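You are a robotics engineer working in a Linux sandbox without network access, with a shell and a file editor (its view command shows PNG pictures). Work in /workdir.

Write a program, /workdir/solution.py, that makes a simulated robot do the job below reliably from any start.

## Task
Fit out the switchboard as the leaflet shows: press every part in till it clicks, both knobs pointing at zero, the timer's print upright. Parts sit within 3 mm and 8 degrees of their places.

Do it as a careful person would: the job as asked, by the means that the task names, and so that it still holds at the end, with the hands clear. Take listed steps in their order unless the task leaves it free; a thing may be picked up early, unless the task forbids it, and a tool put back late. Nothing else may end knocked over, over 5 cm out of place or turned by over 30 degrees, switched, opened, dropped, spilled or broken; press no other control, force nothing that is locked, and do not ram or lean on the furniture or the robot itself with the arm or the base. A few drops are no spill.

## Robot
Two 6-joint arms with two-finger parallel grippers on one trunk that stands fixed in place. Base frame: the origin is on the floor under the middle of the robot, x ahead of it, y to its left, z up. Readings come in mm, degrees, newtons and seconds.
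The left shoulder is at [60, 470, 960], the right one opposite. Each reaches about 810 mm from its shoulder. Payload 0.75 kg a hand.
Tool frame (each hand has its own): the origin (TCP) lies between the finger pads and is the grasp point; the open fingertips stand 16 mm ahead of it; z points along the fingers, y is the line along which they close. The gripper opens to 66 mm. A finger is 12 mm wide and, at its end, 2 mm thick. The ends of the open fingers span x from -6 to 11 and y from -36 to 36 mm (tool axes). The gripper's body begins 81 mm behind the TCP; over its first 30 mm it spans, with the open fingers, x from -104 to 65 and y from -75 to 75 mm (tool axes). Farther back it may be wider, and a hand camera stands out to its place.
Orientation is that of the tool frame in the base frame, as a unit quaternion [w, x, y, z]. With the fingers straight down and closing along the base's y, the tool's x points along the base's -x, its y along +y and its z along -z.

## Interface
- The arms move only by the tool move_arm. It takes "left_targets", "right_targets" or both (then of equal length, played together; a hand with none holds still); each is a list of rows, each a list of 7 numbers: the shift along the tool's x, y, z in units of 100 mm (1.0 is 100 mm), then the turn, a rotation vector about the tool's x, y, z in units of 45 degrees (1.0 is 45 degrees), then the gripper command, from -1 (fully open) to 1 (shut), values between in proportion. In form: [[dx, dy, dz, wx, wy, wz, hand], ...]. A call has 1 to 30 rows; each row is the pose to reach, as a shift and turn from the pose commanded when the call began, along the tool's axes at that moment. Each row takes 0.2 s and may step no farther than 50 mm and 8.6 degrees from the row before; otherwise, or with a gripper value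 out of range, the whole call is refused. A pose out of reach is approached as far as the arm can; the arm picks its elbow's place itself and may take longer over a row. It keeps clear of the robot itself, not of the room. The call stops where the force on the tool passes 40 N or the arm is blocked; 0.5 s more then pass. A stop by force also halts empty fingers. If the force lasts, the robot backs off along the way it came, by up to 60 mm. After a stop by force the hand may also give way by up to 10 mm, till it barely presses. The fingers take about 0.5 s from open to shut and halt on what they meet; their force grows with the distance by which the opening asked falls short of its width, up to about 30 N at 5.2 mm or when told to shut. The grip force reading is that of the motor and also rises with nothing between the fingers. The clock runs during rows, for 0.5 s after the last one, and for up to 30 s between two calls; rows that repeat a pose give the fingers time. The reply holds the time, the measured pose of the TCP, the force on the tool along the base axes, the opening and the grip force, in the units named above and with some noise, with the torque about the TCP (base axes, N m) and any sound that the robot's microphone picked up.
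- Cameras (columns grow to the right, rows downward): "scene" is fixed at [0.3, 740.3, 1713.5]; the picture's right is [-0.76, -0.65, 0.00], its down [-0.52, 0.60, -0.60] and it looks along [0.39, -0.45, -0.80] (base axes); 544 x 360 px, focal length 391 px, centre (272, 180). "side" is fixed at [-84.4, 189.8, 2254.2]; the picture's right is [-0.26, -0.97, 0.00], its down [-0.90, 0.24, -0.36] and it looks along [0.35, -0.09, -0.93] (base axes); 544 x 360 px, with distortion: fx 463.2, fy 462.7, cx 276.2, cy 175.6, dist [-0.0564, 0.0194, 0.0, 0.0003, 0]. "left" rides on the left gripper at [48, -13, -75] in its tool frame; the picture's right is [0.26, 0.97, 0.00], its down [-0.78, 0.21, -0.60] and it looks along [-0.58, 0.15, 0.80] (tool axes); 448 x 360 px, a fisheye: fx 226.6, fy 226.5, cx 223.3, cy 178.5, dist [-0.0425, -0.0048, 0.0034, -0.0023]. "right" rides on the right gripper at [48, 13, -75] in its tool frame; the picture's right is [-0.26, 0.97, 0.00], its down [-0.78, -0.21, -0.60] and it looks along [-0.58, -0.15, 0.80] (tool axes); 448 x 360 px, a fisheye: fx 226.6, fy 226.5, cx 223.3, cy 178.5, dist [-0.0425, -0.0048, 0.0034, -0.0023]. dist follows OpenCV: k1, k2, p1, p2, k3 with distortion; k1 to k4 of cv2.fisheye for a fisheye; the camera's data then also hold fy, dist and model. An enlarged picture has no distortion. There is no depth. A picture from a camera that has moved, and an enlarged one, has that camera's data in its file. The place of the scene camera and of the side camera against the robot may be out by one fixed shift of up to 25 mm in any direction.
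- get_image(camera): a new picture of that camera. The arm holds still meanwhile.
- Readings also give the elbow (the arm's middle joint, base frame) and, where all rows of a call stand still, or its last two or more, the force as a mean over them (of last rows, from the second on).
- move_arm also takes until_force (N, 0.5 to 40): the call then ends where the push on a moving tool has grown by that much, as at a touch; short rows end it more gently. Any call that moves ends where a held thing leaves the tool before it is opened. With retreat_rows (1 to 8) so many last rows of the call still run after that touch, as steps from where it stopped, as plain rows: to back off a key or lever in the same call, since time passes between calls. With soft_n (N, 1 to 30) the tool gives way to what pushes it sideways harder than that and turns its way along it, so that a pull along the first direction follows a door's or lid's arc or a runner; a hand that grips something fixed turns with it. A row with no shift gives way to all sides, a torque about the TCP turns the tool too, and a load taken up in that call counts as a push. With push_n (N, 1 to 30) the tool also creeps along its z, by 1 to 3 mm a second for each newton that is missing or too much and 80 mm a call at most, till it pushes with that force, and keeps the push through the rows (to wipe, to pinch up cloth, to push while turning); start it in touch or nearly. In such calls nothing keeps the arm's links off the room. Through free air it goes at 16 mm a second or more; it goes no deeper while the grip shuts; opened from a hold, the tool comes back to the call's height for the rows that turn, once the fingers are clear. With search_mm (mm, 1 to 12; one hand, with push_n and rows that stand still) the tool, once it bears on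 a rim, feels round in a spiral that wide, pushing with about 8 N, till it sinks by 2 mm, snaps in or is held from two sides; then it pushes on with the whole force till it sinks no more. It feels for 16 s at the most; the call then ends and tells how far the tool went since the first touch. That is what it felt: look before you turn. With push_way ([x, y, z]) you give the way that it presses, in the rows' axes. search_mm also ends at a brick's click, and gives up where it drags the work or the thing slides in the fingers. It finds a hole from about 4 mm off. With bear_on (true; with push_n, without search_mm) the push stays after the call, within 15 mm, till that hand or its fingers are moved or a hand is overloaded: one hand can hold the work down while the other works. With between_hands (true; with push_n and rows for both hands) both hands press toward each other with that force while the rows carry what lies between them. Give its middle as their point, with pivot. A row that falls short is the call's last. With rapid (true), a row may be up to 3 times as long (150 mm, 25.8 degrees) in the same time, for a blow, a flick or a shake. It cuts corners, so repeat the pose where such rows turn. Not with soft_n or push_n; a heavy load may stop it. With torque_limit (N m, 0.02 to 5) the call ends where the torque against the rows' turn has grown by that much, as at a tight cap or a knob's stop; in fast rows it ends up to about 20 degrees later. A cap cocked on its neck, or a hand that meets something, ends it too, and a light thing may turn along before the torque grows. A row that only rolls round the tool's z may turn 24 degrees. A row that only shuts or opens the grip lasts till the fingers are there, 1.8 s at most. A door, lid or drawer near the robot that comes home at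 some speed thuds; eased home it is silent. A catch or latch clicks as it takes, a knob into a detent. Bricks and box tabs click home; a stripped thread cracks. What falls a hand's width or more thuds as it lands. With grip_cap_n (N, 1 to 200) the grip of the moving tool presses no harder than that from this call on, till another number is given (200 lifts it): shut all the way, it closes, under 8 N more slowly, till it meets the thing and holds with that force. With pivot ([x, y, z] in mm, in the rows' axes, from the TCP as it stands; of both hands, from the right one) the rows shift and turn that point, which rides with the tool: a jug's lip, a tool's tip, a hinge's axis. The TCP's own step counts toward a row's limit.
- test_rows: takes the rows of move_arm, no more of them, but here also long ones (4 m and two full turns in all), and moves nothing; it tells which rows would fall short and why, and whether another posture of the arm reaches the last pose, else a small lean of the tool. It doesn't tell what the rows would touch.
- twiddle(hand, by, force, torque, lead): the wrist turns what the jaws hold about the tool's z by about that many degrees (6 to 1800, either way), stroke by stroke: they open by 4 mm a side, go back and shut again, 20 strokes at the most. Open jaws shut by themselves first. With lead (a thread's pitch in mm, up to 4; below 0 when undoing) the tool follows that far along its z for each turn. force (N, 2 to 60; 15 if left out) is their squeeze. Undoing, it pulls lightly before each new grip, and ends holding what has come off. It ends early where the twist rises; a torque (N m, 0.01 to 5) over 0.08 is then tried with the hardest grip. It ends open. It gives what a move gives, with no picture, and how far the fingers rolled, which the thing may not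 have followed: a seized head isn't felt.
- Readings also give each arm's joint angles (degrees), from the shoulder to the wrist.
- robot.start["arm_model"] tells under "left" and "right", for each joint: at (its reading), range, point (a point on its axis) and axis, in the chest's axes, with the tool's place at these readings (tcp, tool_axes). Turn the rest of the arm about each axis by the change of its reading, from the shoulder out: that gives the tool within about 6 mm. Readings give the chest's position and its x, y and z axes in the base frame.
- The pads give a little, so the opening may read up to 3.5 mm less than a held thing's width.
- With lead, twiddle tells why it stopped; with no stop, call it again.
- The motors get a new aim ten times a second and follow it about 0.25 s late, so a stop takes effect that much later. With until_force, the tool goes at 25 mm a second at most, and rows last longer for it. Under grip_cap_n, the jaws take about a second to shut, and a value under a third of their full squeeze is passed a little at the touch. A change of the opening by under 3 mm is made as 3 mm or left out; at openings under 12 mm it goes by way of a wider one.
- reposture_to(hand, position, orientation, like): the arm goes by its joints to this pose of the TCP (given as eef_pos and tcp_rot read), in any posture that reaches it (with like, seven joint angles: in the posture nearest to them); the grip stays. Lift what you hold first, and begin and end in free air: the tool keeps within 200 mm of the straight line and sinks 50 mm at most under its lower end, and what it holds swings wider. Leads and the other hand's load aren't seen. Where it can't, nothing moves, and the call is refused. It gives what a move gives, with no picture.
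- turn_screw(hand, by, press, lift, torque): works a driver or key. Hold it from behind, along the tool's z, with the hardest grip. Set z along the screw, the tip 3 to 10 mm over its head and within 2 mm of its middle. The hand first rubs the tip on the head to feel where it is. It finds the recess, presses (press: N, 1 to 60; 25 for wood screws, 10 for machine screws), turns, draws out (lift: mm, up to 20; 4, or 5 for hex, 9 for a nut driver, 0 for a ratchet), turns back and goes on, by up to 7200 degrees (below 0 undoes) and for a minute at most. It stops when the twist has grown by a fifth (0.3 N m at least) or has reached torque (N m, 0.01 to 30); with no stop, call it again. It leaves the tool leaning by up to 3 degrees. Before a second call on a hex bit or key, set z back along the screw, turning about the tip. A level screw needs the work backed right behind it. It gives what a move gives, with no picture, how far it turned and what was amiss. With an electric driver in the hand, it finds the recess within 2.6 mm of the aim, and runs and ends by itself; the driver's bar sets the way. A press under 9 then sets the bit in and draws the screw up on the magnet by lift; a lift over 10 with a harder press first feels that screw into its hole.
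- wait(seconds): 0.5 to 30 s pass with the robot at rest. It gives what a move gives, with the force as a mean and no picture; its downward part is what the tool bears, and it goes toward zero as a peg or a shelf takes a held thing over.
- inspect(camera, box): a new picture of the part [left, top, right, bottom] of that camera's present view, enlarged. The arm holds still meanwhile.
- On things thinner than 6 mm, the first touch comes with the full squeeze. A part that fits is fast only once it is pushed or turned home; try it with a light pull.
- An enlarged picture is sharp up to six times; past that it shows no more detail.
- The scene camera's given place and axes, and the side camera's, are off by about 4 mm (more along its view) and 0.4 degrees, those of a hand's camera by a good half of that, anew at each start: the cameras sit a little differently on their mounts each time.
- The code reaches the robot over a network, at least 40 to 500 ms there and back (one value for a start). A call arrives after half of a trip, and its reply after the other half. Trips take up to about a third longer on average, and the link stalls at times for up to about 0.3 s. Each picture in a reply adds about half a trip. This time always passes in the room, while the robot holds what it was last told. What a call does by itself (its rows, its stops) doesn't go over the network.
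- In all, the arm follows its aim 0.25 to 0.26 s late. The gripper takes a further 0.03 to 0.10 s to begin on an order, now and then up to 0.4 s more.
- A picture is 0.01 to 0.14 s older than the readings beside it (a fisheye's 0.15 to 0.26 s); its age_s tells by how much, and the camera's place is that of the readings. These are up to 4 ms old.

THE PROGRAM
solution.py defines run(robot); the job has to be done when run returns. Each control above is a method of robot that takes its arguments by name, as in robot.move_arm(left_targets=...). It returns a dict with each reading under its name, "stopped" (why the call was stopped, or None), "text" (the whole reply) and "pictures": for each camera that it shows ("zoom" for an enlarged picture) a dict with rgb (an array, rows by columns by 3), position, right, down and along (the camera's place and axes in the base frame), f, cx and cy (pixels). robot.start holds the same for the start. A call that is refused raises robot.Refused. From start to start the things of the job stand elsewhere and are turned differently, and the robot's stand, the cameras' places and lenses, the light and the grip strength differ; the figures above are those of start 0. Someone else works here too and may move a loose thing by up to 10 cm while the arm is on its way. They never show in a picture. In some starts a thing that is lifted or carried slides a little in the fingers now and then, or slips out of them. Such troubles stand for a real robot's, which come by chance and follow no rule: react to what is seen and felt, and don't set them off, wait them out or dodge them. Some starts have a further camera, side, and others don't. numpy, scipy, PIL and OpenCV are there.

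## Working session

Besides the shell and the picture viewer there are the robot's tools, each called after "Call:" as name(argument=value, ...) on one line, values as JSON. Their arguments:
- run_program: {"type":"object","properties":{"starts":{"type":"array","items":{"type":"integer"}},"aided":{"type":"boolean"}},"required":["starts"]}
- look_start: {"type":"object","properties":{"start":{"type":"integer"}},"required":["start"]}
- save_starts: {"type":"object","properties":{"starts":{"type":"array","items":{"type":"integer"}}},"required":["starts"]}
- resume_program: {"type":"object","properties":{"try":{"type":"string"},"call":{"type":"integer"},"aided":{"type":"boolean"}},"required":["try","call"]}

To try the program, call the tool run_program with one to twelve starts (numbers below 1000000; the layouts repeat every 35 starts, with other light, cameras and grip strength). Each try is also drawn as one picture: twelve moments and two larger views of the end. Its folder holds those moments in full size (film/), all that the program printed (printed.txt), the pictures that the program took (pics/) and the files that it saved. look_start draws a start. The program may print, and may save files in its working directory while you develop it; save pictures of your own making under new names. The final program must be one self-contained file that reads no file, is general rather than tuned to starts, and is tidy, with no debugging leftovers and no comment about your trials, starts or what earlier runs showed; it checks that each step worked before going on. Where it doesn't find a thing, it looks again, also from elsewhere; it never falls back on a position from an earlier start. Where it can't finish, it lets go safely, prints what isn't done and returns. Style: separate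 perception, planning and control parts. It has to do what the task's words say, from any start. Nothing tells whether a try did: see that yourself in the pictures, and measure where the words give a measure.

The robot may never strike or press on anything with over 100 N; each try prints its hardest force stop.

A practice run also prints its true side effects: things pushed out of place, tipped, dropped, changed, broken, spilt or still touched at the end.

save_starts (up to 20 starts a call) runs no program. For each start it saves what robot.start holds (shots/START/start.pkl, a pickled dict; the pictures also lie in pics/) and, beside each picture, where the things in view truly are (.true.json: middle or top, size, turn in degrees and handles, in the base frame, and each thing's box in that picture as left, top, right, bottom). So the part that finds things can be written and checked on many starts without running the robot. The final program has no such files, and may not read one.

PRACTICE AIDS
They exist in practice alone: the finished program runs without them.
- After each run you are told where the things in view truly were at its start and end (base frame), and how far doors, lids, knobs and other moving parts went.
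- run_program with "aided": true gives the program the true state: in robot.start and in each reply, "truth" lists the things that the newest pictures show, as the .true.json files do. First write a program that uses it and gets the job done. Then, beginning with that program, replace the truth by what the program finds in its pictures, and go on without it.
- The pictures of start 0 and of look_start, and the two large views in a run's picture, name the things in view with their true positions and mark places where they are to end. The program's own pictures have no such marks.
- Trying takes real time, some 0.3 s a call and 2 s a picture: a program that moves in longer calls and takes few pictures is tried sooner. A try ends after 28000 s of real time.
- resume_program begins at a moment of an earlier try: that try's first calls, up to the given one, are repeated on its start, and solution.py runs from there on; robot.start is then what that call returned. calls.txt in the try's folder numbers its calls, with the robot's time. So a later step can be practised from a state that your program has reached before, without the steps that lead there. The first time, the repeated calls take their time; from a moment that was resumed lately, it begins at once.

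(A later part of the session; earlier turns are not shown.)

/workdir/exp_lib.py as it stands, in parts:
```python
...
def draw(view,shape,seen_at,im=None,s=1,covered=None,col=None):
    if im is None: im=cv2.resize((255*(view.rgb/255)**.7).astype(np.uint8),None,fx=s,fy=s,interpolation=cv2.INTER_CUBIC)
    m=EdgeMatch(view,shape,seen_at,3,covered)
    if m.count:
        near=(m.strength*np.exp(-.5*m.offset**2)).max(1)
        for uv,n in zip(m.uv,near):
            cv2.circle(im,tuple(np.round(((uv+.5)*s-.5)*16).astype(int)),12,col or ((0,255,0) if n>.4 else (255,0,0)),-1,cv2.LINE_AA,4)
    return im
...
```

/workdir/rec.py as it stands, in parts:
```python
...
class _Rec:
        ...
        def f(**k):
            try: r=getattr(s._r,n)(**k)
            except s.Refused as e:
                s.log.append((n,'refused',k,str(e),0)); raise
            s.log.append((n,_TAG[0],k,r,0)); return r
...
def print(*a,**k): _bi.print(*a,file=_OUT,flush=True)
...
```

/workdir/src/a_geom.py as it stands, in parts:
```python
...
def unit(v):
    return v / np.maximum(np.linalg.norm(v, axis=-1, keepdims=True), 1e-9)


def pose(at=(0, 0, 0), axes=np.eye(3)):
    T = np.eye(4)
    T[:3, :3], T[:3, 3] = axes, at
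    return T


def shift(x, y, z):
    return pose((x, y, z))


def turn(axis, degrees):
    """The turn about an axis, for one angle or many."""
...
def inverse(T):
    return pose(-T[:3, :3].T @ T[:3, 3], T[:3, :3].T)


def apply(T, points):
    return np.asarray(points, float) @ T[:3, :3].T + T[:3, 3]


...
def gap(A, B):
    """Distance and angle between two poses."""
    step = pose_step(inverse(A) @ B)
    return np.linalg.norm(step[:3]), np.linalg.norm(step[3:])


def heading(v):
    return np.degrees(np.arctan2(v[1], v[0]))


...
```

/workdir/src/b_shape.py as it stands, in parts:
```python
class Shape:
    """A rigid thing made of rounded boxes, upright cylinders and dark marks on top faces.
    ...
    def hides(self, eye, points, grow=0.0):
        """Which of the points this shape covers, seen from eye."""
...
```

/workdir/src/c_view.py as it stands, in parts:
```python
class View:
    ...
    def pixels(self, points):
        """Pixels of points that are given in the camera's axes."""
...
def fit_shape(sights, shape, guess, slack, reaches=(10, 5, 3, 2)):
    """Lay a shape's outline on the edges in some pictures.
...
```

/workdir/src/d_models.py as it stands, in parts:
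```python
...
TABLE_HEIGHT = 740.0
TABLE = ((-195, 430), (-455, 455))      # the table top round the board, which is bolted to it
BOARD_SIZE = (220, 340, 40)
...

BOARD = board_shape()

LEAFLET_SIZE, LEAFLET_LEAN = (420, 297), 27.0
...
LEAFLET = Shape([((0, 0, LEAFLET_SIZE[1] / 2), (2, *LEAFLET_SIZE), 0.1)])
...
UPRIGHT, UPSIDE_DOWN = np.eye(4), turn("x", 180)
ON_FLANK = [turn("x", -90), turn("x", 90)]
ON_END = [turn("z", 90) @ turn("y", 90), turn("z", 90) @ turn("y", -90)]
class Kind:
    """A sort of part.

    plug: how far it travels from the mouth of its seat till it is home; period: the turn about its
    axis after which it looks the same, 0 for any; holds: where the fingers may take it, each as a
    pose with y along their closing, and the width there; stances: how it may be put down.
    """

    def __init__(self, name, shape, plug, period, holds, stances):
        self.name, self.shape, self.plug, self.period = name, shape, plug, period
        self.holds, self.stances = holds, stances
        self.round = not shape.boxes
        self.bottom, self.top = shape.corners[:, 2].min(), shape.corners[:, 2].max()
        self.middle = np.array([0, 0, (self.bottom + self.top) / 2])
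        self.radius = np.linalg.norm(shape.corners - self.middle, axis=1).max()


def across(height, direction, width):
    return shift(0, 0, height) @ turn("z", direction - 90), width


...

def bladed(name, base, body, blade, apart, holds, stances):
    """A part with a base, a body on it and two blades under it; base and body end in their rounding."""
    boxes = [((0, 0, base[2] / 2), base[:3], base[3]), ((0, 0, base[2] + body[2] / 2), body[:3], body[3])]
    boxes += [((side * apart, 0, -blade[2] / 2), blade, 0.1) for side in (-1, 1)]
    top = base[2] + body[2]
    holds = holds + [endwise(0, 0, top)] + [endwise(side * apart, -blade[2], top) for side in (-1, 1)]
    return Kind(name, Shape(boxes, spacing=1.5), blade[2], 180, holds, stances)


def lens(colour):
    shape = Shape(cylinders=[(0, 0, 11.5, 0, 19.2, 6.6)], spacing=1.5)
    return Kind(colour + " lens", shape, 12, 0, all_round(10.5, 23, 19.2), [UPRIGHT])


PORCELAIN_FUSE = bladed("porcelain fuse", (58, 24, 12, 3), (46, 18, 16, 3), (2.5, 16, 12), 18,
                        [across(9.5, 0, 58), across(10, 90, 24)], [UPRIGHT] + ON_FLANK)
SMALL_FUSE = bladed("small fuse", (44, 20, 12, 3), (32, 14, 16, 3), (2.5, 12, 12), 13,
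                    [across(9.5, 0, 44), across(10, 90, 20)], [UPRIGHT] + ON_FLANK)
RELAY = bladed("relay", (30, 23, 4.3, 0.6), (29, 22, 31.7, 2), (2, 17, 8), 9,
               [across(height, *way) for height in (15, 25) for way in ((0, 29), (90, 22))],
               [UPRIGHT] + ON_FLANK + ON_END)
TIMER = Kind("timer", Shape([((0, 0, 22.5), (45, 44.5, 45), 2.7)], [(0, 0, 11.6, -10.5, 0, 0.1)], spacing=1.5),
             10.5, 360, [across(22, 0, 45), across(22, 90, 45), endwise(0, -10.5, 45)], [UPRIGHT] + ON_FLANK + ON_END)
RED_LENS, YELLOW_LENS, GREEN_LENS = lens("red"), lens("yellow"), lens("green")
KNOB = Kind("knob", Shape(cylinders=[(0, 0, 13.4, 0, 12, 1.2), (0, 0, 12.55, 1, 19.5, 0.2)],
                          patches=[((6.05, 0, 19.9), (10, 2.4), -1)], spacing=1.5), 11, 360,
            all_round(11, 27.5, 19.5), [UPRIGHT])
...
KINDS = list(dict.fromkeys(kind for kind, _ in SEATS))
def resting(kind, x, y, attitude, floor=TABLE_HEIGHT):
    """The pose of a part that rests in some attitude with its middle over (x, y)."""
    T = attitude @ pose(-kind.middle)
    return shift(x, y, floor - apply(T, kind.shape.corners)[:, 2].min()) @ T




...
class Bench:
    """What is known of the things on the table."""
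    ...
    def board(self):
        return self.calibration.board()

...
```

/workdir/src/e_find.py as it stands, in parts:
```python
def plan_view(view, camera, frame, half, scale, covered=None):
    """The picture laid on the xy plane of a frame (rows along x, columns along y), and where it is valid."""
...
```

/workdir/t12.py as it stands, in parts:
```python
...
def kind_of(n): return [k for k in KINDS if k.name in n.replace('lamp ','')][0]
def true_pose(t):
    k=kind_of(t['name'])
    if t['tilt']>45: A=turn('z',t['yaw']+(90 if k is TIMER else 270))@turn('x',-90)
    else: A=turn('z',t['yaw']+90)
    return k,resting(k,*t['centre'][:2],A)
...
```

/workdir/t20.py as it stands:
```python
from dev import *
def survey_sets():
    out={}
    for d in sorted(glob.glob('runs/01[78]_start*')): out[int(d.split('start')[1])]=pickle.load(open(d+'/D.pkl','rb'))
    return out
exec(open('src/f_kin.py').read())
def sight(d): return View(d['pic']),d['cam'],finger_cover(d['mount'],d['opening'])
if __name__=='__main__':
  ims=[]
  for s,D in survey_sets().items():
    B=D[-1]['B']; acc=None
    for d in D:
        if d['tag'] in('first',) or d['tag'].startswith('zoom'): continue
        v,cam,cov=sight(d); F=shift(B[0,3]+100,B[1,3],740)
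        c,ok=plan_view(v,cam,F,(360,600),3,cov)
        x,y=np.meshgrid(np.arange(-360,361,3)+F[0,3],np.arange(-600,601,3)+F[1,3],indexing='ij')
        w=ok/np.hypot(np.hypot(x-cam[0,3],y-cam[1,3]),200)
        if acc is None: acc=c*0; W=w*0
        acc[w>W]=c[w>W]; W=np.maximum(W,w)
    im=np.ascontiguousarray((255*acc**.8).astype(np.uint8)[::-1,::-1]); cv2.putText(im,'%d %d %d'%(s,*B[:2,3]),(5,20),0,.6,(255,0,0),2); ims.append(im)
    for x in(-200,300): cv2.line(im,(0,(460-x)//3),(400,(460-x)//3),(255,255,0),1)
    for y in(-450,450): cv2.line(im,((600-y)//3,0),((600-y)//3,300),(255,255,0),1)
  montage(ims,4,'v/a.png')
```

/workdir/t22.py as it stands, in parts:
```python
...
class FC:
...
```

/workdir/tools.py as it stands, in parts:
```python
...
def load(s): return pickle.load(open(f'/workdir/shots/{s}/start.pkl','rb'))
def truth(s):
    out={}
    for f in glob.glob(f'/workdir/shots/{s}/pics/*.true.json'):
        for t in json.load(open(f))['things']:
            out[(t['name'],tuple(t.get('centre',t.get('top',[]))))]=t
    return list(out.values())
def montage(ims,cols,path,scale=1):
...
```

```bash
cd /workdir && cat >> src/e_find.py <<'E'


class TablePicture:
    """A picture laid on a level plane over the table, in colours that are relative to the bare table's.

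    tint has three channels, all logarithms: red over green, blue over green, and lightness.
    """

    def __init__(self, sight, bench, frame, half, scale, bare=None):
        view, camera, covered = sight
        self.frame, self.half, self.scale = frame, np.array(half), scale
        fixtures = [(BOARD_BLOCK, bench.board)] + ([] if bench.leaflet is None else [(LEAFLET, bench.leaflet)])

        def hidden(points):
            points_hidden = covered(points)
            for shape, T in fixtures:
                seen_at = inverse(T) @ camera
                points_hidden |= shape.hides(seen_at[:3, 3], apply(seen_at, points), grow=5)
            return points_hidden

        colour, self.valid = plan_view(view, camera, frame, half, scale, hidden)
        self.points = apply(frame, np.c_[np.argwhere(np.ones_like(self.valid)) * scale - half,
                                         np.zeros(self.valid.size)]).reshape(*self.valid.shape, 3)
        x, y, _ = apply(inverse(bench.board), self.points).transpose(2, 0, 1)
        self.valid &= (x > TABLE[0][0] - 8) & (x < TABLE[0][1]) & (y > TABLE[1][0] - 8) & (y < TABLE[1][1] + 8)
        log = np.log(colour + 0.03)
        tint = np.dstack([log[..., 0] - log[..., 1], log[..., 2] - log[..., 1], log.mean(2)])
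        greenish = self.valid & (tint[..., 0] + tint[..., 1] < -0.25)
        self.bare = np.median(tint[greenish], axis=0) if greenish.any() else np.zeros(3)
        table = greenish & (np.linalg.norm((tint - self.bare)[..., :2], axis=2) < 0.12)
        weight = table.astype(np.float32)

        def spread(image):
            return cv2.blur(cv2.blur(image, (int(70 / scale),) * 2), (int(70 / scale),) * 2)

        self.tint = tint - (spread(tint * weight[..., None]) + 0.01 * self.bare) / (spread(weight)[..., None] + 0.01)


def whole_table(sight, bench):
    return TablePicture(sight, bench, bench.board @ shift(110, 0, 10 - BOARD_SIZE[2]), (320, 470), 2.5)


def find_leaflet(sights, bench):
    """The leaflet's pose and the share of its outline that is seen."""
    pictures = [whole_table(sight, bench) for sight in sights]
    white = sum(np.clip(p.tint[..., 2] - 0.3, -0.3, 0.3) * p.valid for p in pictures).astype(np.float32)
    half, scale = np.array([50, 250]), pictures[0].scale
    x, y = np.meshgrid(*(np.arange(-h, h + 1, scale) for h in half), indexing="ij")
    fits = []
    for yaw in range(-9, 10, 3):
        behind = x - y * np.tan(np.radians(-yaw))
        pattern = np.where((behind > 0) & (abs(y) < LEAFLET_SIZE[0] / 2), 1, -1) * (abs(behind) < 25)
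        _, score, _, (column, row) = cv2.minMaxLoc(cv2.matchTemplate(white, pattern.astype(np.float32), cv2.TM_CCORR))
        foot = pictures[0].points[row + x.shape[0] // 2, column + x.shape[1] // 2] - [0, 0, 10]
        fits.append((score, pose(foot, bench.board[:3, :3]) @ turn("z", yaw) @ turn("y", LEAFLET_LEAN)))
    fits = [fit_shape(sights, LEAFLET, guess, (10, 15, 5, 1, 2, 3), (10, 7, 4, 3))
            for _, guess in sorted(fits, key=lambda fit: -fit[0])[:3]]
    return max(fits, key=lambda fit: fit[1])[:2]
E
sed -i 's/^BOARD = board_shape()$/BOARD = board_shape()\nBOARD_BLOCK = Shape([((0, 0, -BOARD_SIZE[2] \/ 2), BOARD_SIZE, 0.1)])/' src/d_models.py
cat > t24.py <<'E'
from t20 import *
from t22 import FC
import t12,time
for n in ('KINDS','TIMER'): setattr(t12,n,globals()[n])
from t12 import true_pose
S=survey_sets(); stats={}; L={}
for s,D in S.items():
    b=Bench(FC(D[-1]['B'])); V=[d for d in D if d['tag'] in('mid','midnear','near','far')]; t0=time.time()
    T,su=find_leaflet([sight(d) for d in V if d['tag']!='mid'],b); b.leaflet=T; L[s]=T
    l=[t for x in D for t in x['truth'] if 'leaf' in t['name']]
    print(s,'%.2f'%su,apply(T,[0,0,148.5]),'yaw %.1f lean %.1f'%(-90+heading(T[:2,0]),np.degrees(np.arccos(T[2,2]))),l and (l[0]['centre'],l[0]['yaw']),apply(inverse(b.board),T[:3,3]),'%.1fs'%(time.time()-t0))
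    parts=[true_pose(t) for t in truth(s) if 'leaf' not in t['name']]
    for d in V:
        p=whole_table(sight(d),b); stats.setdefault('bare',[]).append(p.bare)
        for k,T in parts:
            c=apply(T,[0,0,(k.top)/2]); eye=d['cam'][:3,3]; c=eye+(c-eye)*(750-eye[2])/(c[2]-eye[2])
            m=(np.linalg.norm(p.points-c,axis=2)<14)
            if p.valid[m].all() and m.sum()>50:
                x=p.tint[m]; e=np.linalg.norm(x*[1,1,.5],axis=1); stats.setdefault(k.name,[]).append(np.median(x[e>=np.percentile(e,60)],axis=0))
for k,v in stats.items(): print('%15s'%k,len(v),*[np.percentile(v,q,axis=0) for q in (3,50,97)])
pickle.dump(L,open('leaflets.pkl','wb'))
E
OMP_NUM_THREADS=1 python3 t24.py
```

```text
0 0.40 [466.99 -30.82 869.95] yaw -87.0 lean 27.5 ([738.0, -131.0, 873.0], -94.0) [-108.35   22.    -41.4 ] 0.9s
14 0.77 [825.47  31.62 876.37] yaw -96.6 lean 26.1 [] [206.95 149.08 -37.22] 0.6s
10 0.55 [702.75 -10.17 876.94] yaw -86.1 lean 21.9 ([747.0, -12.0, 873.0], -95.0) [150.14  94.39 -42.09] 0.7s
12 0.54 [693.04  -0.41 875.03] yaw -92.4 lean 26.1 ([708.0, -9.0, 873.0], -94.0) [219.64   2.16 -37.61] 0.7s
13 0.79 [ 730.87 -202.42  874.62] yaw -90.5 lean 26.7 ([754.0, -194.0, 873.0], -90.0) [203.81 -39.84 -36.47] 0.6s
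15 0.67 [ 784.97 -146.59  870.33] yaw -89.6 lean 29.3 [] [211.57   7.03 -37.61] 0.6s
16 0.61 [677.12  41.48 877.92] yaw -90.6 lean 26.5 ([708.0, 42.0, 873.0], -90.0) [209.78  50.36 -36.19] 0.8s
2 0.67 [722.03 -42.44 877.66] yaw -94.5 lean 28.9 ([747.0, -36.0, 873.0], -94.0) [193.8  -72.53 -32.98] 0.8s
23 0.79 [791.32 120.46 873.68] yaw -90.2 lean 28.2 [] [211.96  30.13 -37.71] 0.7s
26 0.81 [749.83 -50.16 876.83] yaw -89.8 lean 27.6 ([775.0, -42.0, 873.0], -89.0) [223.86 -90.57 -37.12] 0.7s
28 0.73 [732.21  24.22 875.98] yaw -88.0 lean 27.1 ([747.0, 32.0, 873.0], -90.0) [ 206.45 -114.61  -36.1 ] 0.7s
31 0.55 [726.17 -40.26 875.65] yaw -93.3 lean 27.6 ([737.0, -39.0, 873.0], -92.0) [200.56  19.53 -35.81] 0.8s
32 0.88 [695.71 110.22 879.72] yaw -91.6 lean 29.3 ([719.0, 114.0, 873.0], -91.0) [216.37  19.71 -32.08] 0.6s
7 0.88 [745.44 -46.06 876.54] yaw -92.2 lean 29.2 ([767.0, -52.0, 873.0], -93.0) [214.41 109.43 -33.72] 0.7s
           bare 100 [-0.31 -0.29 -1.13] [-0.2  -0.23 -0.94] [-0.17 -0.18 -0.71]
 porcelain fuse 74 [0.16 0.08 0.56] [0.22 0.12 0.74] [0.24 0.16 0.83]
          relay 79 [ 0.38 -0.93 -0.53] [ 0.68 -0.79  0.05] [ 0.71 -0.15  0.31]
          timer 42 [0.15 0.14 0.28] [0.16 0.17 0.42] [0.18 0.18 0.59]
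     small fuse 36 [ 0.37 -0.2  -0.86] [ 0.66 -0.08 -0.54] [ 0.75 -0.03 -0.32]
       red lens 34 [ 0.23 -0.02 -0.39] [ 1.18  0.01 -0.29] [ 1.29  0.05 -0.09]
     green lens 30 [-0.68 -0.5  -0.49] [-0.58 -0.43 -0.31] [-0.17 -0.13 -0.14]
    yellow lens 31 [ 0.02 -1.17 -0.16] [ 0.4  -1.03  0.05] [ 0.43 -0.01  0.21]
           knob 81 [ 0.02  0.03 -1.18] [ 0.15  0.11 -0.73] [ 0.18  0.14 -0.3 ]
```

```bash
cd /workdir && python3 - <<'E'
p='src/e_find.py'; s=open(p).read()
s=s[:s.index('class TablePicture')]+'''class Tints:
    """A picture laid on a plane, in colours that are relative to the bare table's.

    tint has three channels, all logarithms: red over green, blue over green, and lightness.
    valid marks the points that have nothing but the table, or what lies on it, behind them.
    """

    def __init__(self, sight, bench, frame, half, scale):
        view, camera, covered = sight
        self.frame, self.half, self.scale, self.eye = frame, np.array(half), scale, camera[:3, 3]
        colour, self.valid = plan_view(view, camera, frame, half, scale, covered)
        ground = self.behind(np.argwhere(self.valid), TABLE_HEIGHT + 8)
        x, y, _ = apply(inverse(bench.board), ground).T
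        on_table = (x > TABLE[0][0] - 8) & (x < TABLE[0][1]) & (y > TABLE[1][0] - 8) & (y < TABLE[1][1] + 8)
        for shape, T in [(BOARD_BLOCK, bench.board)] + [(LEAFLET, bench.leaflet)] * (bench.leaflet is not None):
            on_table &= ~shape.hides(apply(inverse(T), self.eye), apply(inverse(T), ground), grow=5)
        self.valid[self.valid] = on_table
        log = np.log(colour + 0.03)
        tint = np.dstack([log[..., 0] - log[..., 1], log[..., 2] - log[..., 1], log.mean(2)])
        greenish = self.valid & (tint[..., 0] + tint[..., 1] < -0.28)
        bare = np.median(tint[greenish], axis=0) if greenish.any() else np.zeros(3)
        weight = (greenish & (np.linalg.norm((tint - bare)[..., :2], axis=2) < 0.12)).astype(np.float32)

        def spread(image):
            return cv2.blur(cv2.blur(image, (int(70 / scale),) * 2), (int(70 / scale),) * 2)

        self.tint = tint - (spread(tint * weight[..., None]) + 0.01 * bare) / (spread(weight)[..., None] + 0.01)

    def behind(self, cells, height):
        """The points at some height that show in these cells (row, column)."""
        ray = apply(self.frame, np.c_[cells * self.scale - self.half, np.zeros(len(cells))]) - self.eye
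        return self.eye + ray * ((height - self.eye[2]) / np.minimum(ray[:, 2:], -1e-3))

    def cells(self, points):
        eye, points = apply(inverse(self.frame), self.eye), apply(inverse(self.frame), points)
        return ((eye + (points - eye) * eye[2] / (eye[2] - points[:, 2:]))[:, :2] + self.half) / self.scale

    def unlike(self, tint):
        """How far each point is from a colour, in light or in shade."""
        hue, strength = np.array(tint[:2]), np.linalg.norm(tint[:2])
        fade = np.clip(self.tint[..., :2] @ hue / max(strength ** 2, 1e-6), 0.8, 1.15)
        off = np.linalg.norm(self.tint[..., :2] - fade[..., None] * hue, axis=2) / (0.055 + 0.1 * strength)
        darker = tint[2] - self.tint[..., 2]
        return np.hypot(off, np.maximum(darker / 0.4, -darker / 0.2))

    def shows(self, kind):
        """From 0 to 1: whether each point has the colour of that kind of part and not the table's."""
        own = self.unlike(kind.tint)
        return np.clip(3.5 - own, 0, 1) * np.clip(0.5 + self.unlike((0, 0, 0)) - own, 0, 1) * self.valid


def whole_table(sight, bench):
    return Tints(sight, bench, bench.board @ shift(110, 0, 10 - BOARD_SIZE[2]), (320, 470), 2.5)


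def find_leaflet(sights, bench):
    """The leaflet's pose and the share of its outline that is seen."""
    frame, half = bench.board @ shift(200, 0, -BOARD_SIZE[2]), (130, 450)
    pictures = [Tints(sight, bench, frame, half, 2.5) for sight in sights]
    white = sum(np.clip(p.tint[..., 2] - 0.3, -0.3, 0.3) * p.valid for p in pictures).astype(np.float32)
    x, y = np.meshgrid(np.arange(-50, 51, 2.5), np.arange(-250, 251, 2.5), indexing="ij")
    guesses = []
    for yaw in range(-9, 10, 3):
        behind = x + y * np.tan(np.radians(yaw))
        pattern = np.where((behind > 0) & (abs(y) < LEAFLET_SIZE[0] / 2), 1, -1) * (abs(behind) < 25)
        _, score, _, (column, row) = cv2.minMaxLoc(cv2.matchTemplate(white, pattern.astype(np.float32), cv2.TM_CCORR))
        foot = np.array([row, column]) * 2.5 + (50, 250) - half
        guesses.append((score, frame @ shift(*foot, 0) @ turn("z", yaw) @ turn("y", LEAFLET_LEAN)))
    fits = [fit_shape(sights, LEAFLET, guess, (6, 15, 3, 0.7, 0.5, 2), (10, 7, 4, 3))
            for _, guess in sorted(guesses, key=lambda guess: -guess[0])[:3]]
    return max(fits, key=lambda fit: fit[1])[:2]


def spot_parts(tints, kinds):
    """(strength, kind, point) for each blot of a kind's colour and about its size, the best first."""
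    spots = []
    for kind in kinds:
        size = int(round(kind.girth / tints.scale))
        shows = tints.shows(kind).astype(np.float32)
        inner, outer = cv2.GaussianBlur(shows, (0, 0), size / 4), cv2.blur(shows, (3 * size,) * 2)
        strength = inner - outer
        peaks = (strength > 0.25) & (strength == cv2.dilate(strength, np.ones((size + 1, size + 1))))
        spots += [(value, kind, point) for value, point
                  in zip(strength[peaks], tints.behind(np.argwhere(peaks), TABLE_HEIGHT + kind.girth / 2))]
    return sorted(spots, key=lambda spot: -spot[0])


class Closeup:
    """The evidence for one kind of part in a picture, round a point."""

    def __init__(self, sight, bench, kind, point):
        self.sight, self.kind, self.point = sight, kind, point
        toward = unit(sight[1][:3, 3] - point)
        right = unit(np.cross(sight[1][:3, 1], toward))
        frame = pose(point, np.array([right, np.cross(toward, right), toward]).T)
        self.reach = int(kind.radius * 1.25) + 2
        self.tints = tints = Tints(sight, bench, frame, (self.reach + 25,) * 2, 1.0)
        self.own = tints.shows(kind)
        bare = np.clip(3 - tints.unlike((0, 0, -0.1)), 0, 1) * tints.valid * (1 - self.own)
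        other = tints.valid - self.own - bare
        self.for_body = (self.own - bare - 0.5 * other).astype(np.float32)
        self.for_trim = (other - 0.5 * bare - 0.5 * self.own).astype(np.float32)

    def silhouette(self, T, size, corner=0):
        """Masks of the part's coloured body and of its other pieces."""
        image = np.zeros((size, size), np.uint8)
        solids = [(i, apply(T, solid)) for i, solid in enumerate(self.kind.shape.solids)]
        for i, solid in sorted(solids, key=lambda s: -np.linalg.norm(s[1].mean(0) - self.tints.eye)):
            cells = np.round((self.tints.cells(solid) - corner) * 16).astype(np.int32)
            cv2.fillConvexPoly(image, cv2.convexHull(cells[:, ::-1].copy()), 1 if i in self.kind.body else 2, shift=4)
        return (image == 1).astype(np.float32), (image == 2).astype(np.float32)

    def guesses(self, attitudes):
        """Resting poses in these attitudes, each slid to where its silhouette fits best, the best first."""
        found = []
        for attitude in attitudes:
            T = resting(self.kind, 0, 0, attitude)
            height = apply(T, self.kind.middle)[2]
            start = self.tints.behind(self.tints.half[None], height)[0]
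            body, trim = self.silhouette(shift(*start[:2], 0) @ T, 2 * self.reach + 1, 25)
            score = (cv2.matchTemplate(self.for_body, body, cv2.TM_CCORR)
                     + cv2.matchTemplate(self.for_trim, trim, cv2.TM_CCORR))
            _, best, _, (column, row) = cv2.minMaxLoc(score)
            middle = self.tints.behind(np.array([[row, column]]) + self.reach, height)[0]
            found.append((best, shift(*middle[:2], 0) @ T))
        return [T for _, T in sorted(found, key=lambda f: -f[0])]

    def overlap(self, T):
        """How well the body's silhouette and the blot of its colour agree, from 0 to 1."""
        body, _ = self.silhouette(T, len(self.own))
        around = cv2.dilate(body, np.ones((13, 13)))
        return (body * self.own).sum() / max((np.maximum(body * self.tints.valid, around * self.own)).sum(),
                                             0.6 * body.sum(), 1)

    def locate(self, attitudes, tries=8):
        """The part's pose and how well it fits, from 0 to 1."""
        pixel = self.sight[0].focal[0] / np.linalg.norm(self.point - self.tints.eye)
        fits = []
        for guess in self.guesses(attitudes)[:tries]:
            level = abs(guess[2, :3])
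            slack = np.r_[4 - 2.5 * level, 0.7 + 6 * level]
            T, support, _ = fit_shape([self.sight], self.kind.shape, guess, slack, (3 * pixel, 1.5 * pixel, 4, 3))
            fits.append((T, np.sqrt(support * self.overlap(T))))
        return max(fits, key=lambda fit: fit[1])


@functools.lru_cache(None)
def attitudes_of(kind):
    """All the ways in which a part of that kind can rest."""
    stances = [UPRIGHT, UPSIDE_DOWN, ON_FLANK[0]] + ON_END[:1] * (kind is RELAY)
    periods = [{KNOB: 360, TIMER: 90}.get(kind, kind.period) or 1] * 2 + [360, 360]
    return [turn("z", yaw) @ stance for stance, period in zip(stances, periods) for yaw in range(0, period, 10)]
'''
open(p,'w').write(s)
p='src/d_models.py'; s=open(p).read()
s=s.replace('''    def __init__(self, name, shape, plug, period, holds, stances):
        self.name, self.shape, self.plug, self.period = name, shape, plug, period
''','''    def __init__(self, name, shape, tint, body, plug, period, holds, stances):
        self.name, self.shape, self.tint, self.body = name, shape, tint, body
        self.plug, self.period = plug, period
''').replace('''        self.radius = np.linalg.norm(shape.corners - self.middle, axis=1).max()
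''','''        self.radius = np.linalg.norm(shape.corners - self.middle, axis=1).max()
        self.girth = np.median(np.ptp(np.concatenate([shape.solids[i] for i in body]), axis=0))
''').replace('''    plug: how far it travels''','''    tint: its colour against the table's (see Tints); body: which of its solids have that colour;
    plug: how far it travels''')
s=s.replace("def bladed(name, base, body, blade, apart, holds, stances):","def bladed(name, tint, coloured, base, body, blade, apart, holds, stances):").replace("Kind(name, Shape(boxes, spacing=1.5), blade[2]","Kind(name, Shape(boxes, spacing=1.5), tint, coloured, blade[2]")
s=s.replace("def lens(colour):","def lens(colour, tint):").replace('" lens", shape, 12,','" lens", shape, tint, (0,), 12,')
s=s.replace('bladed("porcelain fuse", ','bladed("porcelain fuse", (0.21, 0.12, 0.75), (0, 1), ').replace('bladed("small fuse", ','bladed("small fuse", (0.66, -0.08, -0.5), (0, 1), ').replace('bladed("relay", ','bladed("relay", (0.68, -0.8, 0.1), (1,), ')
s=s.replace("             10.5, 360, [across(22","             (0.16, 0.17, 0.4), (0,), 10.5, 360, [across(22").replace("spacing=1.5), 11, 360,","spacing=1.5), (0.15, 0.11, -0.85), (0, 1), 11, 360,")
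s=s.replace('RED_LENS, YELLOW_LENS, GREEN_LENS = lens("red"), lens("yellow"), lens("green")','''RED_LENS = lens("red", (1.2, 0, -0.25))
YELLOW_LENS = lens("yellow", (0.4, -1.05, 0.1))
GREEN_LENS = lens("green", (-0.58, -0.43, -0.25))''')
s=s.replace("[across(9.5, 0, 58), across(10, 90, 24)]","[across(9.5, 0, 58), across(10, 90, 24), across(22, 90, 18)]").replace("[across(9.5, 0, 44), across(10, 90, 20)]","[across(9.5, 0, 44), across(10, 90, 20), across(22, 90, 14)]")
open(p,'w').write(s)
E
cat > t25.py <<'E'
from t20 import *
from t22 import FC
import t12,time
for n in ('KINDS','TIMER'): setattr(t12,n,globals()[n])
from t12 import true_pose,kind_of
S=survey_sets(); bad=[]; np.set_printoptions(precision=1)
for s,D in list(S.items())[int(sys.argv[1])::2]:
    b=Bench(FC(D[-1]['B'])); V=[d for d in D if d['tag'] in('mid','midnear','near','far')]; t0=time.time()
    T,su=find_leaflet([sight(d) for d in V if d['tag']!='mid'],b); b.leaflet=T
    parts=[true_pose(t) for t in truth(s) if 'leaf' not in t['name']]; hits=[[] for p in parts]; false=[]
    for d in V:
        for v,k,pt in spot_parts(whole_table(sight(d),b),KINDS):
            e=[np.linalg.norm((apply(T,kk.middle)-pt)[:2]) for kk,T in parts]; i=np.argmin(e)
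            if e[i]<25 and parts[i][0] is k: hits[i].append(v)
            else: false.append((k.name[:3],round(float(v),2),parts[i][0].name[:3] if e[i]<35 else tuple(apply(inverse(b.board),pt)[:2].astype(int).tolist())))
    print(s,'leaf %.2f'%su,apply(inverse(b.board),b.leaflet[:3,3]),'hits',' '.join('%d/%.2f'%(len(h),max(h+[0])) for h in hits),'false',len(false),[f for f in false if not isinstance(f[2],str)][:4])
    out=[]
    for d in D:
        if not d['tag'].startswith('zoom'): continue
        k=kind_of(d['tag']); sg=sight(d); cs=[(sg[0].pixels(apply(inverse(sg[1]),[T[:3,3]]))[0],T) for kk,T in parts if kk is k]
        T0=min(cs,key=lambda c:np.linalg.norm(c[0]-224))[1]; pt=apply(T0,k.middle)+[4,-3,0]
        T,q=Closeup(sg,b,k,pt).locate(attitudes_of(k))
        ang=min(gap(T@turn('z',a),T0)[1] for a in range(0,360,k.period or 2)); e=np.linalg.norm(apply(T,k.middle)-apply(T0,k.middle))
        o=''
        if k in(TIMER,PORCELAIN_FUSE):
            k2=TIMER if k is not TIMER else PORCELAIN_FUSE; o='(%.2f)'%Closeup(sg,b,k2,pt).locate(attitudes_of(k2))[1]
        out.append('%s %.2f%s %.0f %.0f'%(k.name[:3],q,o,e,ang))
        if ang>8 or q<.6:
            im=draw(sg[0],k.shape,inverse(sg[1])@T,s=1); cv2.putText(im,'%d %s'%(s,out[-1]),(5,25),0,.8,(255,255,0),2); bad.append(cv2.resize(im,(300,300),interpolation=cv2.INTER_AREA))
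    print('    ',' | '.join(out),'%.0fs'%(time.time()-t0),flush=True)
pickle.dump(bad,open(f'bad{sys.argv[1]}.pkl','wb'))
E
cat > par.sh <<'E'
#!/bin/bash
cd /workdir; export OMP_NUM_THREADS=1; f=$1; shift; (python3 $f 0 "$@" > o0.txt 2>&1 & python3 $f 1 "$@" > o1.txt 2>&1; wait); cat o0.txt o1.txt
E
chmod +x par.sh; ./par.sh t25.py; python3 -c "
from tools import *
montage(sum((pickle.load(open(f'bad{i}.pkl','rb')) for i in (0,1)),[])[:24],6,'v/a.png')"
```

```text
0 leaf 0.77 [137.7 -70.7 -37.1] hits 5/0.71 6/0.72 4/0.78 4/0.81 4/0.79 4/0.81 4/0.81 4/0.81 5/0.80 5/0.69 5/0.70 false 138 [('por', 0.45, (222, -448)), ('por', 0.45, (172, -448)), ('tim', 0.39, (197, -434)), ('sma', 0.34, (185, 452))]
     por 0.85(0.30) 10 1 | por 0.78(0.29) 9 1 | sma 0.78 11 1 | red 0.59 11 90 | yel 0.51 10 90 | gre 0.56 15 90 | rel 0.84 5 1 | tim 0.84(0.36) 6 1 | rel 0.85 10 1 | kno 0.63 7 114 | kno 0.67 8 180 5s
10 leaf 0.54 [154.9  93.3 -39. ] hits 3/0.72 3/0.71 3/0.80 4/0.81 4/0.81 3/0.79 4/0.81 4/0.81 3/0.81 4/0.75 3/0.70 false 137 [('por', 0.54, (159, -128)), ('por', 0.43, (3, 447)), ('por', 0.43, (-107, 447)), ('sma', 0.43, (167, 449))]
     por 0.84(0.36) 12 1 | por 0.80(0.29) 12 1 | sma 0.71 13 1 | red 0.86 11 0 | yel 0.77 12 0 | rel 0.82 5 1 | gre 0.69 10 90 | rel 0.84 9 1 | tim 0.79(0.35) 8 1 | kno 0.73 9 2 | kno 0.76 9 2 5s
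13 leaf 0.79 [203.5 -40.2 -36.1] hits 4/0.70 2/0.72 2/0.79 3/0.81 2/0.81 3/0.80 4/0.81 2/0.80 2/0.81 3/0.57 4/0.74 false 109 [('por', 0.63, (-7, 190)), ('por', 0.47, (421, 401)), ('por', 0.46, (421, 327)), ('por', 0.45, (421, 350))]
     por 0.83(0.28) 9 0 | yel 0.65 8 0 | por 0.85(0.35) 10 1 | gre 0.55 3 90 | sma 0.82 8 1 | rel 0.84 7 1 | rel 0.83 7 1 | tim 0.78(0.38) 7 1 | red 0.63 12 90 | kno 0.74 9 3 | kno 0.76 9 4 5s
16 leaf 0.60 [209.6  50.5 -35.7] hits 4/0.74 3/0.73 3/0.77 4/0.81 3/0.81 3/0.78 4/0.81 2/0.81 4/0.81 5/0.76 5/0.70 false 107 [('por', 0.66, (386, -440)), ('por', 0.66, (257, -440)), ('por', 0.57, (306, -440)), ('tim', 0.49, (367, -428))]
     por 0.85(0.34) 7 1 | por 0.80(0.35) 6 1 | red 0.61 4 90 | yel 0.72 6 1 | sma 0.76 10 1 | gre 0.59 12 90 | rel 0.83 7 2 | rel 0.80 8 1 | tim 0.72(0.31) 8 0 | kno 0.64 7 180 | kno 0.78 8 2 5s
23 leaf 0.79 [213.4  30.1 -39.2] hits 3/0.73 3/0.68 3/0.78 4/0.80 2/0.81 3/0.79 3/0.81 3/0.80 5/0.81 4/0.77 4/0.75 false 161 [('tim', 0.74, (-18, -262)), ('por', 0.65, (114, 326)), ('por', 0.65, (218, -440)), ('por', 0.64, (-9, -282))]
     por 0.84(0.37) 14 1 | sma 0.73 15 1 | red 0.82 14 0 | por 0.86(0.25) 16 1 | yel 0.52 10 90 | gre 0.57 14 90 | rel 0.83 2 1 | tim 0.85(0.41) 4 1 | rel 0.87 6 1 | kno 0.69 6 32 | kno 0.79 5 2 5s
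28 leaf 0.73 [ 206.6 -114.6  -36.4] hits 3/0.72 4/0.68 3/0.79 2/0.81 3/0.80 2/0.81 4/0.81 3/0.82 4/0.81 2/0.72 3/0.64 false 105 [('por', 0.64, (299, -440)), ('por', 0.61, (136, -442)), ('por', 0.58, (396, 155)), ('por', 0.56, (366, 148))]
     por 0.83(0.32) 11 0 | sma 0.79 12 1 | por 0.85(0.28) 12 1 | red 0.59 12 90 | yel 0.52 8 90 | gre 0.56 9 90 | rel 0.84 4 1 | tim 0.79(0.32) 4 1 | rel 0.82 6 1 | kno 0.63 5 45 | kno 0.74 6 2 5s
32 leaf 0.86 [218.2  19.9 -34.7] hits 3/0.71 4/0.70 3/0.79 5/0.75 3/0.81 3/0.81 5/0.81 3/0.81 4/0.82 2/0.70 3/0.71 false 88 [('por', 0.52, (91, 445)), ('sma', 0.46, (283, 447)), ('por', 0.45, (12, 447)), ('por', 0.44, (39, 445))]
     por 0.87(0.32) 4 1 | sma 0.75 5 1 | yel 0.71 4 1 | por 0.89(0.39) 5 1 | rel 0.71 7 0 | red 0.61 6 90 | gre 0.80 5 0 | rel 0.82 1 1 | tim 0.78(0.40) 7 120 | kno 0.78 2 1 | kno 0.75 3 1 5s
14 leaf 0.76 [206.3 148.8 -36.2] hits 4/0.75 4/0.71 4/0.78 3/0.81 5/0.81 2/0.81 3/0.81 3/0.81 4/0.81 4/0.72 5/0.72 false 104 [('por', 0.71, (158, -441)), ('tim', 0.48, (148, -427)), ('por', 0.45, (-4, 186)), ('por', 0.31, (-163, 453))]
     por 0.78(0.28) 4 0 | red 0.84 5 1 | yel 0.43 3 90 | gre 0.58 4 90 | sma 0.74 7 0 | por 0.82(0.35) 3 1 | rel 0.80 4 1 | rel 0.73 5 179 | tim 0.72(0.34) 6 0 | kno 0.66 6 51 | kno 0.75 6 3 5s
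12 leaf 0.53 [219.2   2.9 -36.7] hits 4/0.71 3/0.71 1/0.77 4/0.81 3/0.81 2/0.81 3/0.81 3/0.80 2/0.81 3/0.54 3/0.64 false 192 [('rel', 0.76, (166, -218)), ('yel', 0.72, (170, -223)), ('por', 0.64, (311, -435)), ('por', 0.64, (242, -435))]
     por 0.83(0.32) 19 2 | por 0.86(0.32) 16 1 | sma 0.73 26 2 | red 0.61 25 90 | yel 0.31 23 90 | tim 0.67(0.32) 8 0 | kno 0.62 9 34 | rel 0.84 9 1 | rel 0.85 10 1 | kno 0.76 8 3 5s
15 leaf 0.66 [215.5   6.7 -40.9] hits 5/0.70 5/0.69 3/0.79 3/0.81 3/0.81 4/0.77 3/0.81 3/0.80 2/0.81 3/0.73 4/0.75 false 127 [('tim', 0.72, (354, 220)), ('por', 0.62, (300, 222)), ('por', 0.58, (376, 212)), ('kno', 0.29, (-199, 261))]
     sma 0.74 4 0 | gre 0.79 3 1 | por 0.79(0.30) 6 1 | por 0.81(0.31) 7 1 | red 0.59 6 90 | rel 0.81 3 1 | tim 0.60(0.35) 4 0 | yel 0.65 6 90 | rel 0.87 6 1 | kno 0.63 7 36 | kno 0.75 8 3 5s
2 leaf 0.66 [195.1 -72.5 -35.1] hits 3/0.77 3/0.69 5/0.77 4/0.81 3/0.81 4/0.81 5/0.81 3/0.81 4/0.81 5/0.72 4/0.77 false 139 [('por', 0.49, (48, 445)), ('por', 0.4, (-63, 445)), ('sma', 0.39, (77, 448)), ('por', 0.39, (-1, 445))]
     por 0.70(0.38) 8 0 | red 0.57 9 90 | yel 0.45 10 90 | gre 0.78 8 1 | por 0.90(0.38) 9 0 | sma 0.78 9 1 | rel 0.80 2 1 | tim 0.79(0.35) 4 1 | rel 0.85 8 1 | kno 0.64 8 50 | kno 0.74 8 2 5s
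26 leaf 0.81 [224.4 -90.6 -37.9] hits 4/0.73 3/0.74 4/0.77 6/0.79 5/0.81 4/0.81 4/0.81 5/0.81 4/0.81 4/0.64 4/0.77 false 111 [('por', 0.54, (-55, 445)), ('sma', 0.54, (233, 445)), ('por', 0.51, (49, 445)), ('sma', 0.51, (81, 445))]
     por 0.85(0.28) 7 1 | por 0.73(0.29) 6 1 | red 0.82 7 1 | gre 0.75 8 1 | sma 0.80 10 1 | yel 0.57 5 90 | rel 0.88 5 1 | tim 0.88(0.34) 5 90 | kno 0.74 2 1 | kno 0.78 3 1 | rel 0.88 5 1 5s
31 leaf 0.56 [200.4  19.5 -36.5] hits 5/0.76 4/0.70 4/0.78 2/0.77 3/0.81 4/0.81 4/0.81 2/0.80 4/0.81 3/0.70 4/0.75 false 207 [('rel', 0.76, (101, -245)), ('yel', 0.7, (103, -248)), ('por', 0.66, (144, 337)), ('por', 0.65, (322, -433))]
     por 0.88(0.32) 19 2 | sma 0.78 17 1 | red 0.58 19 90 | yel 0.66 16 1 | gre 0.00 21 0 | por 0.89(0.29) 23 1 | rel 0.79 3 0 | tim 0.82(0.33) 3 1 | rel 0.84 4 1 | kno 0.76 3 5 | kno 0.65 2 36 5s
7 leaf 0.85 [216.3 109.3 -36. ] hits 2/0.72 3/0.71 2/0.78 3/0.81 4/0.81 1/0.80 3/0.81 3/0.80 1/0.81 3/0.64 4/0.60 false 77 [('por', 0.61, (-6, 189)), ('tim', 0.41, (-9, 193)), ('kno', 0.37, (1, 181)), ('sma', 0.42, (251, 448))]
     por 0.79(0.28) 5 1 | sma 0.49 4 1 | gre 0.74 4 0 | red 0.59 5 90 | yel 0.57 6 90 | por 0.82(0.37) 4 0 | tim 0.71(0.38) 6 1 | kno 0.71 6 2 | kno 0.70 6 2 | rel 0.79 7 1 | rel 0.83 6 1 5s
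```

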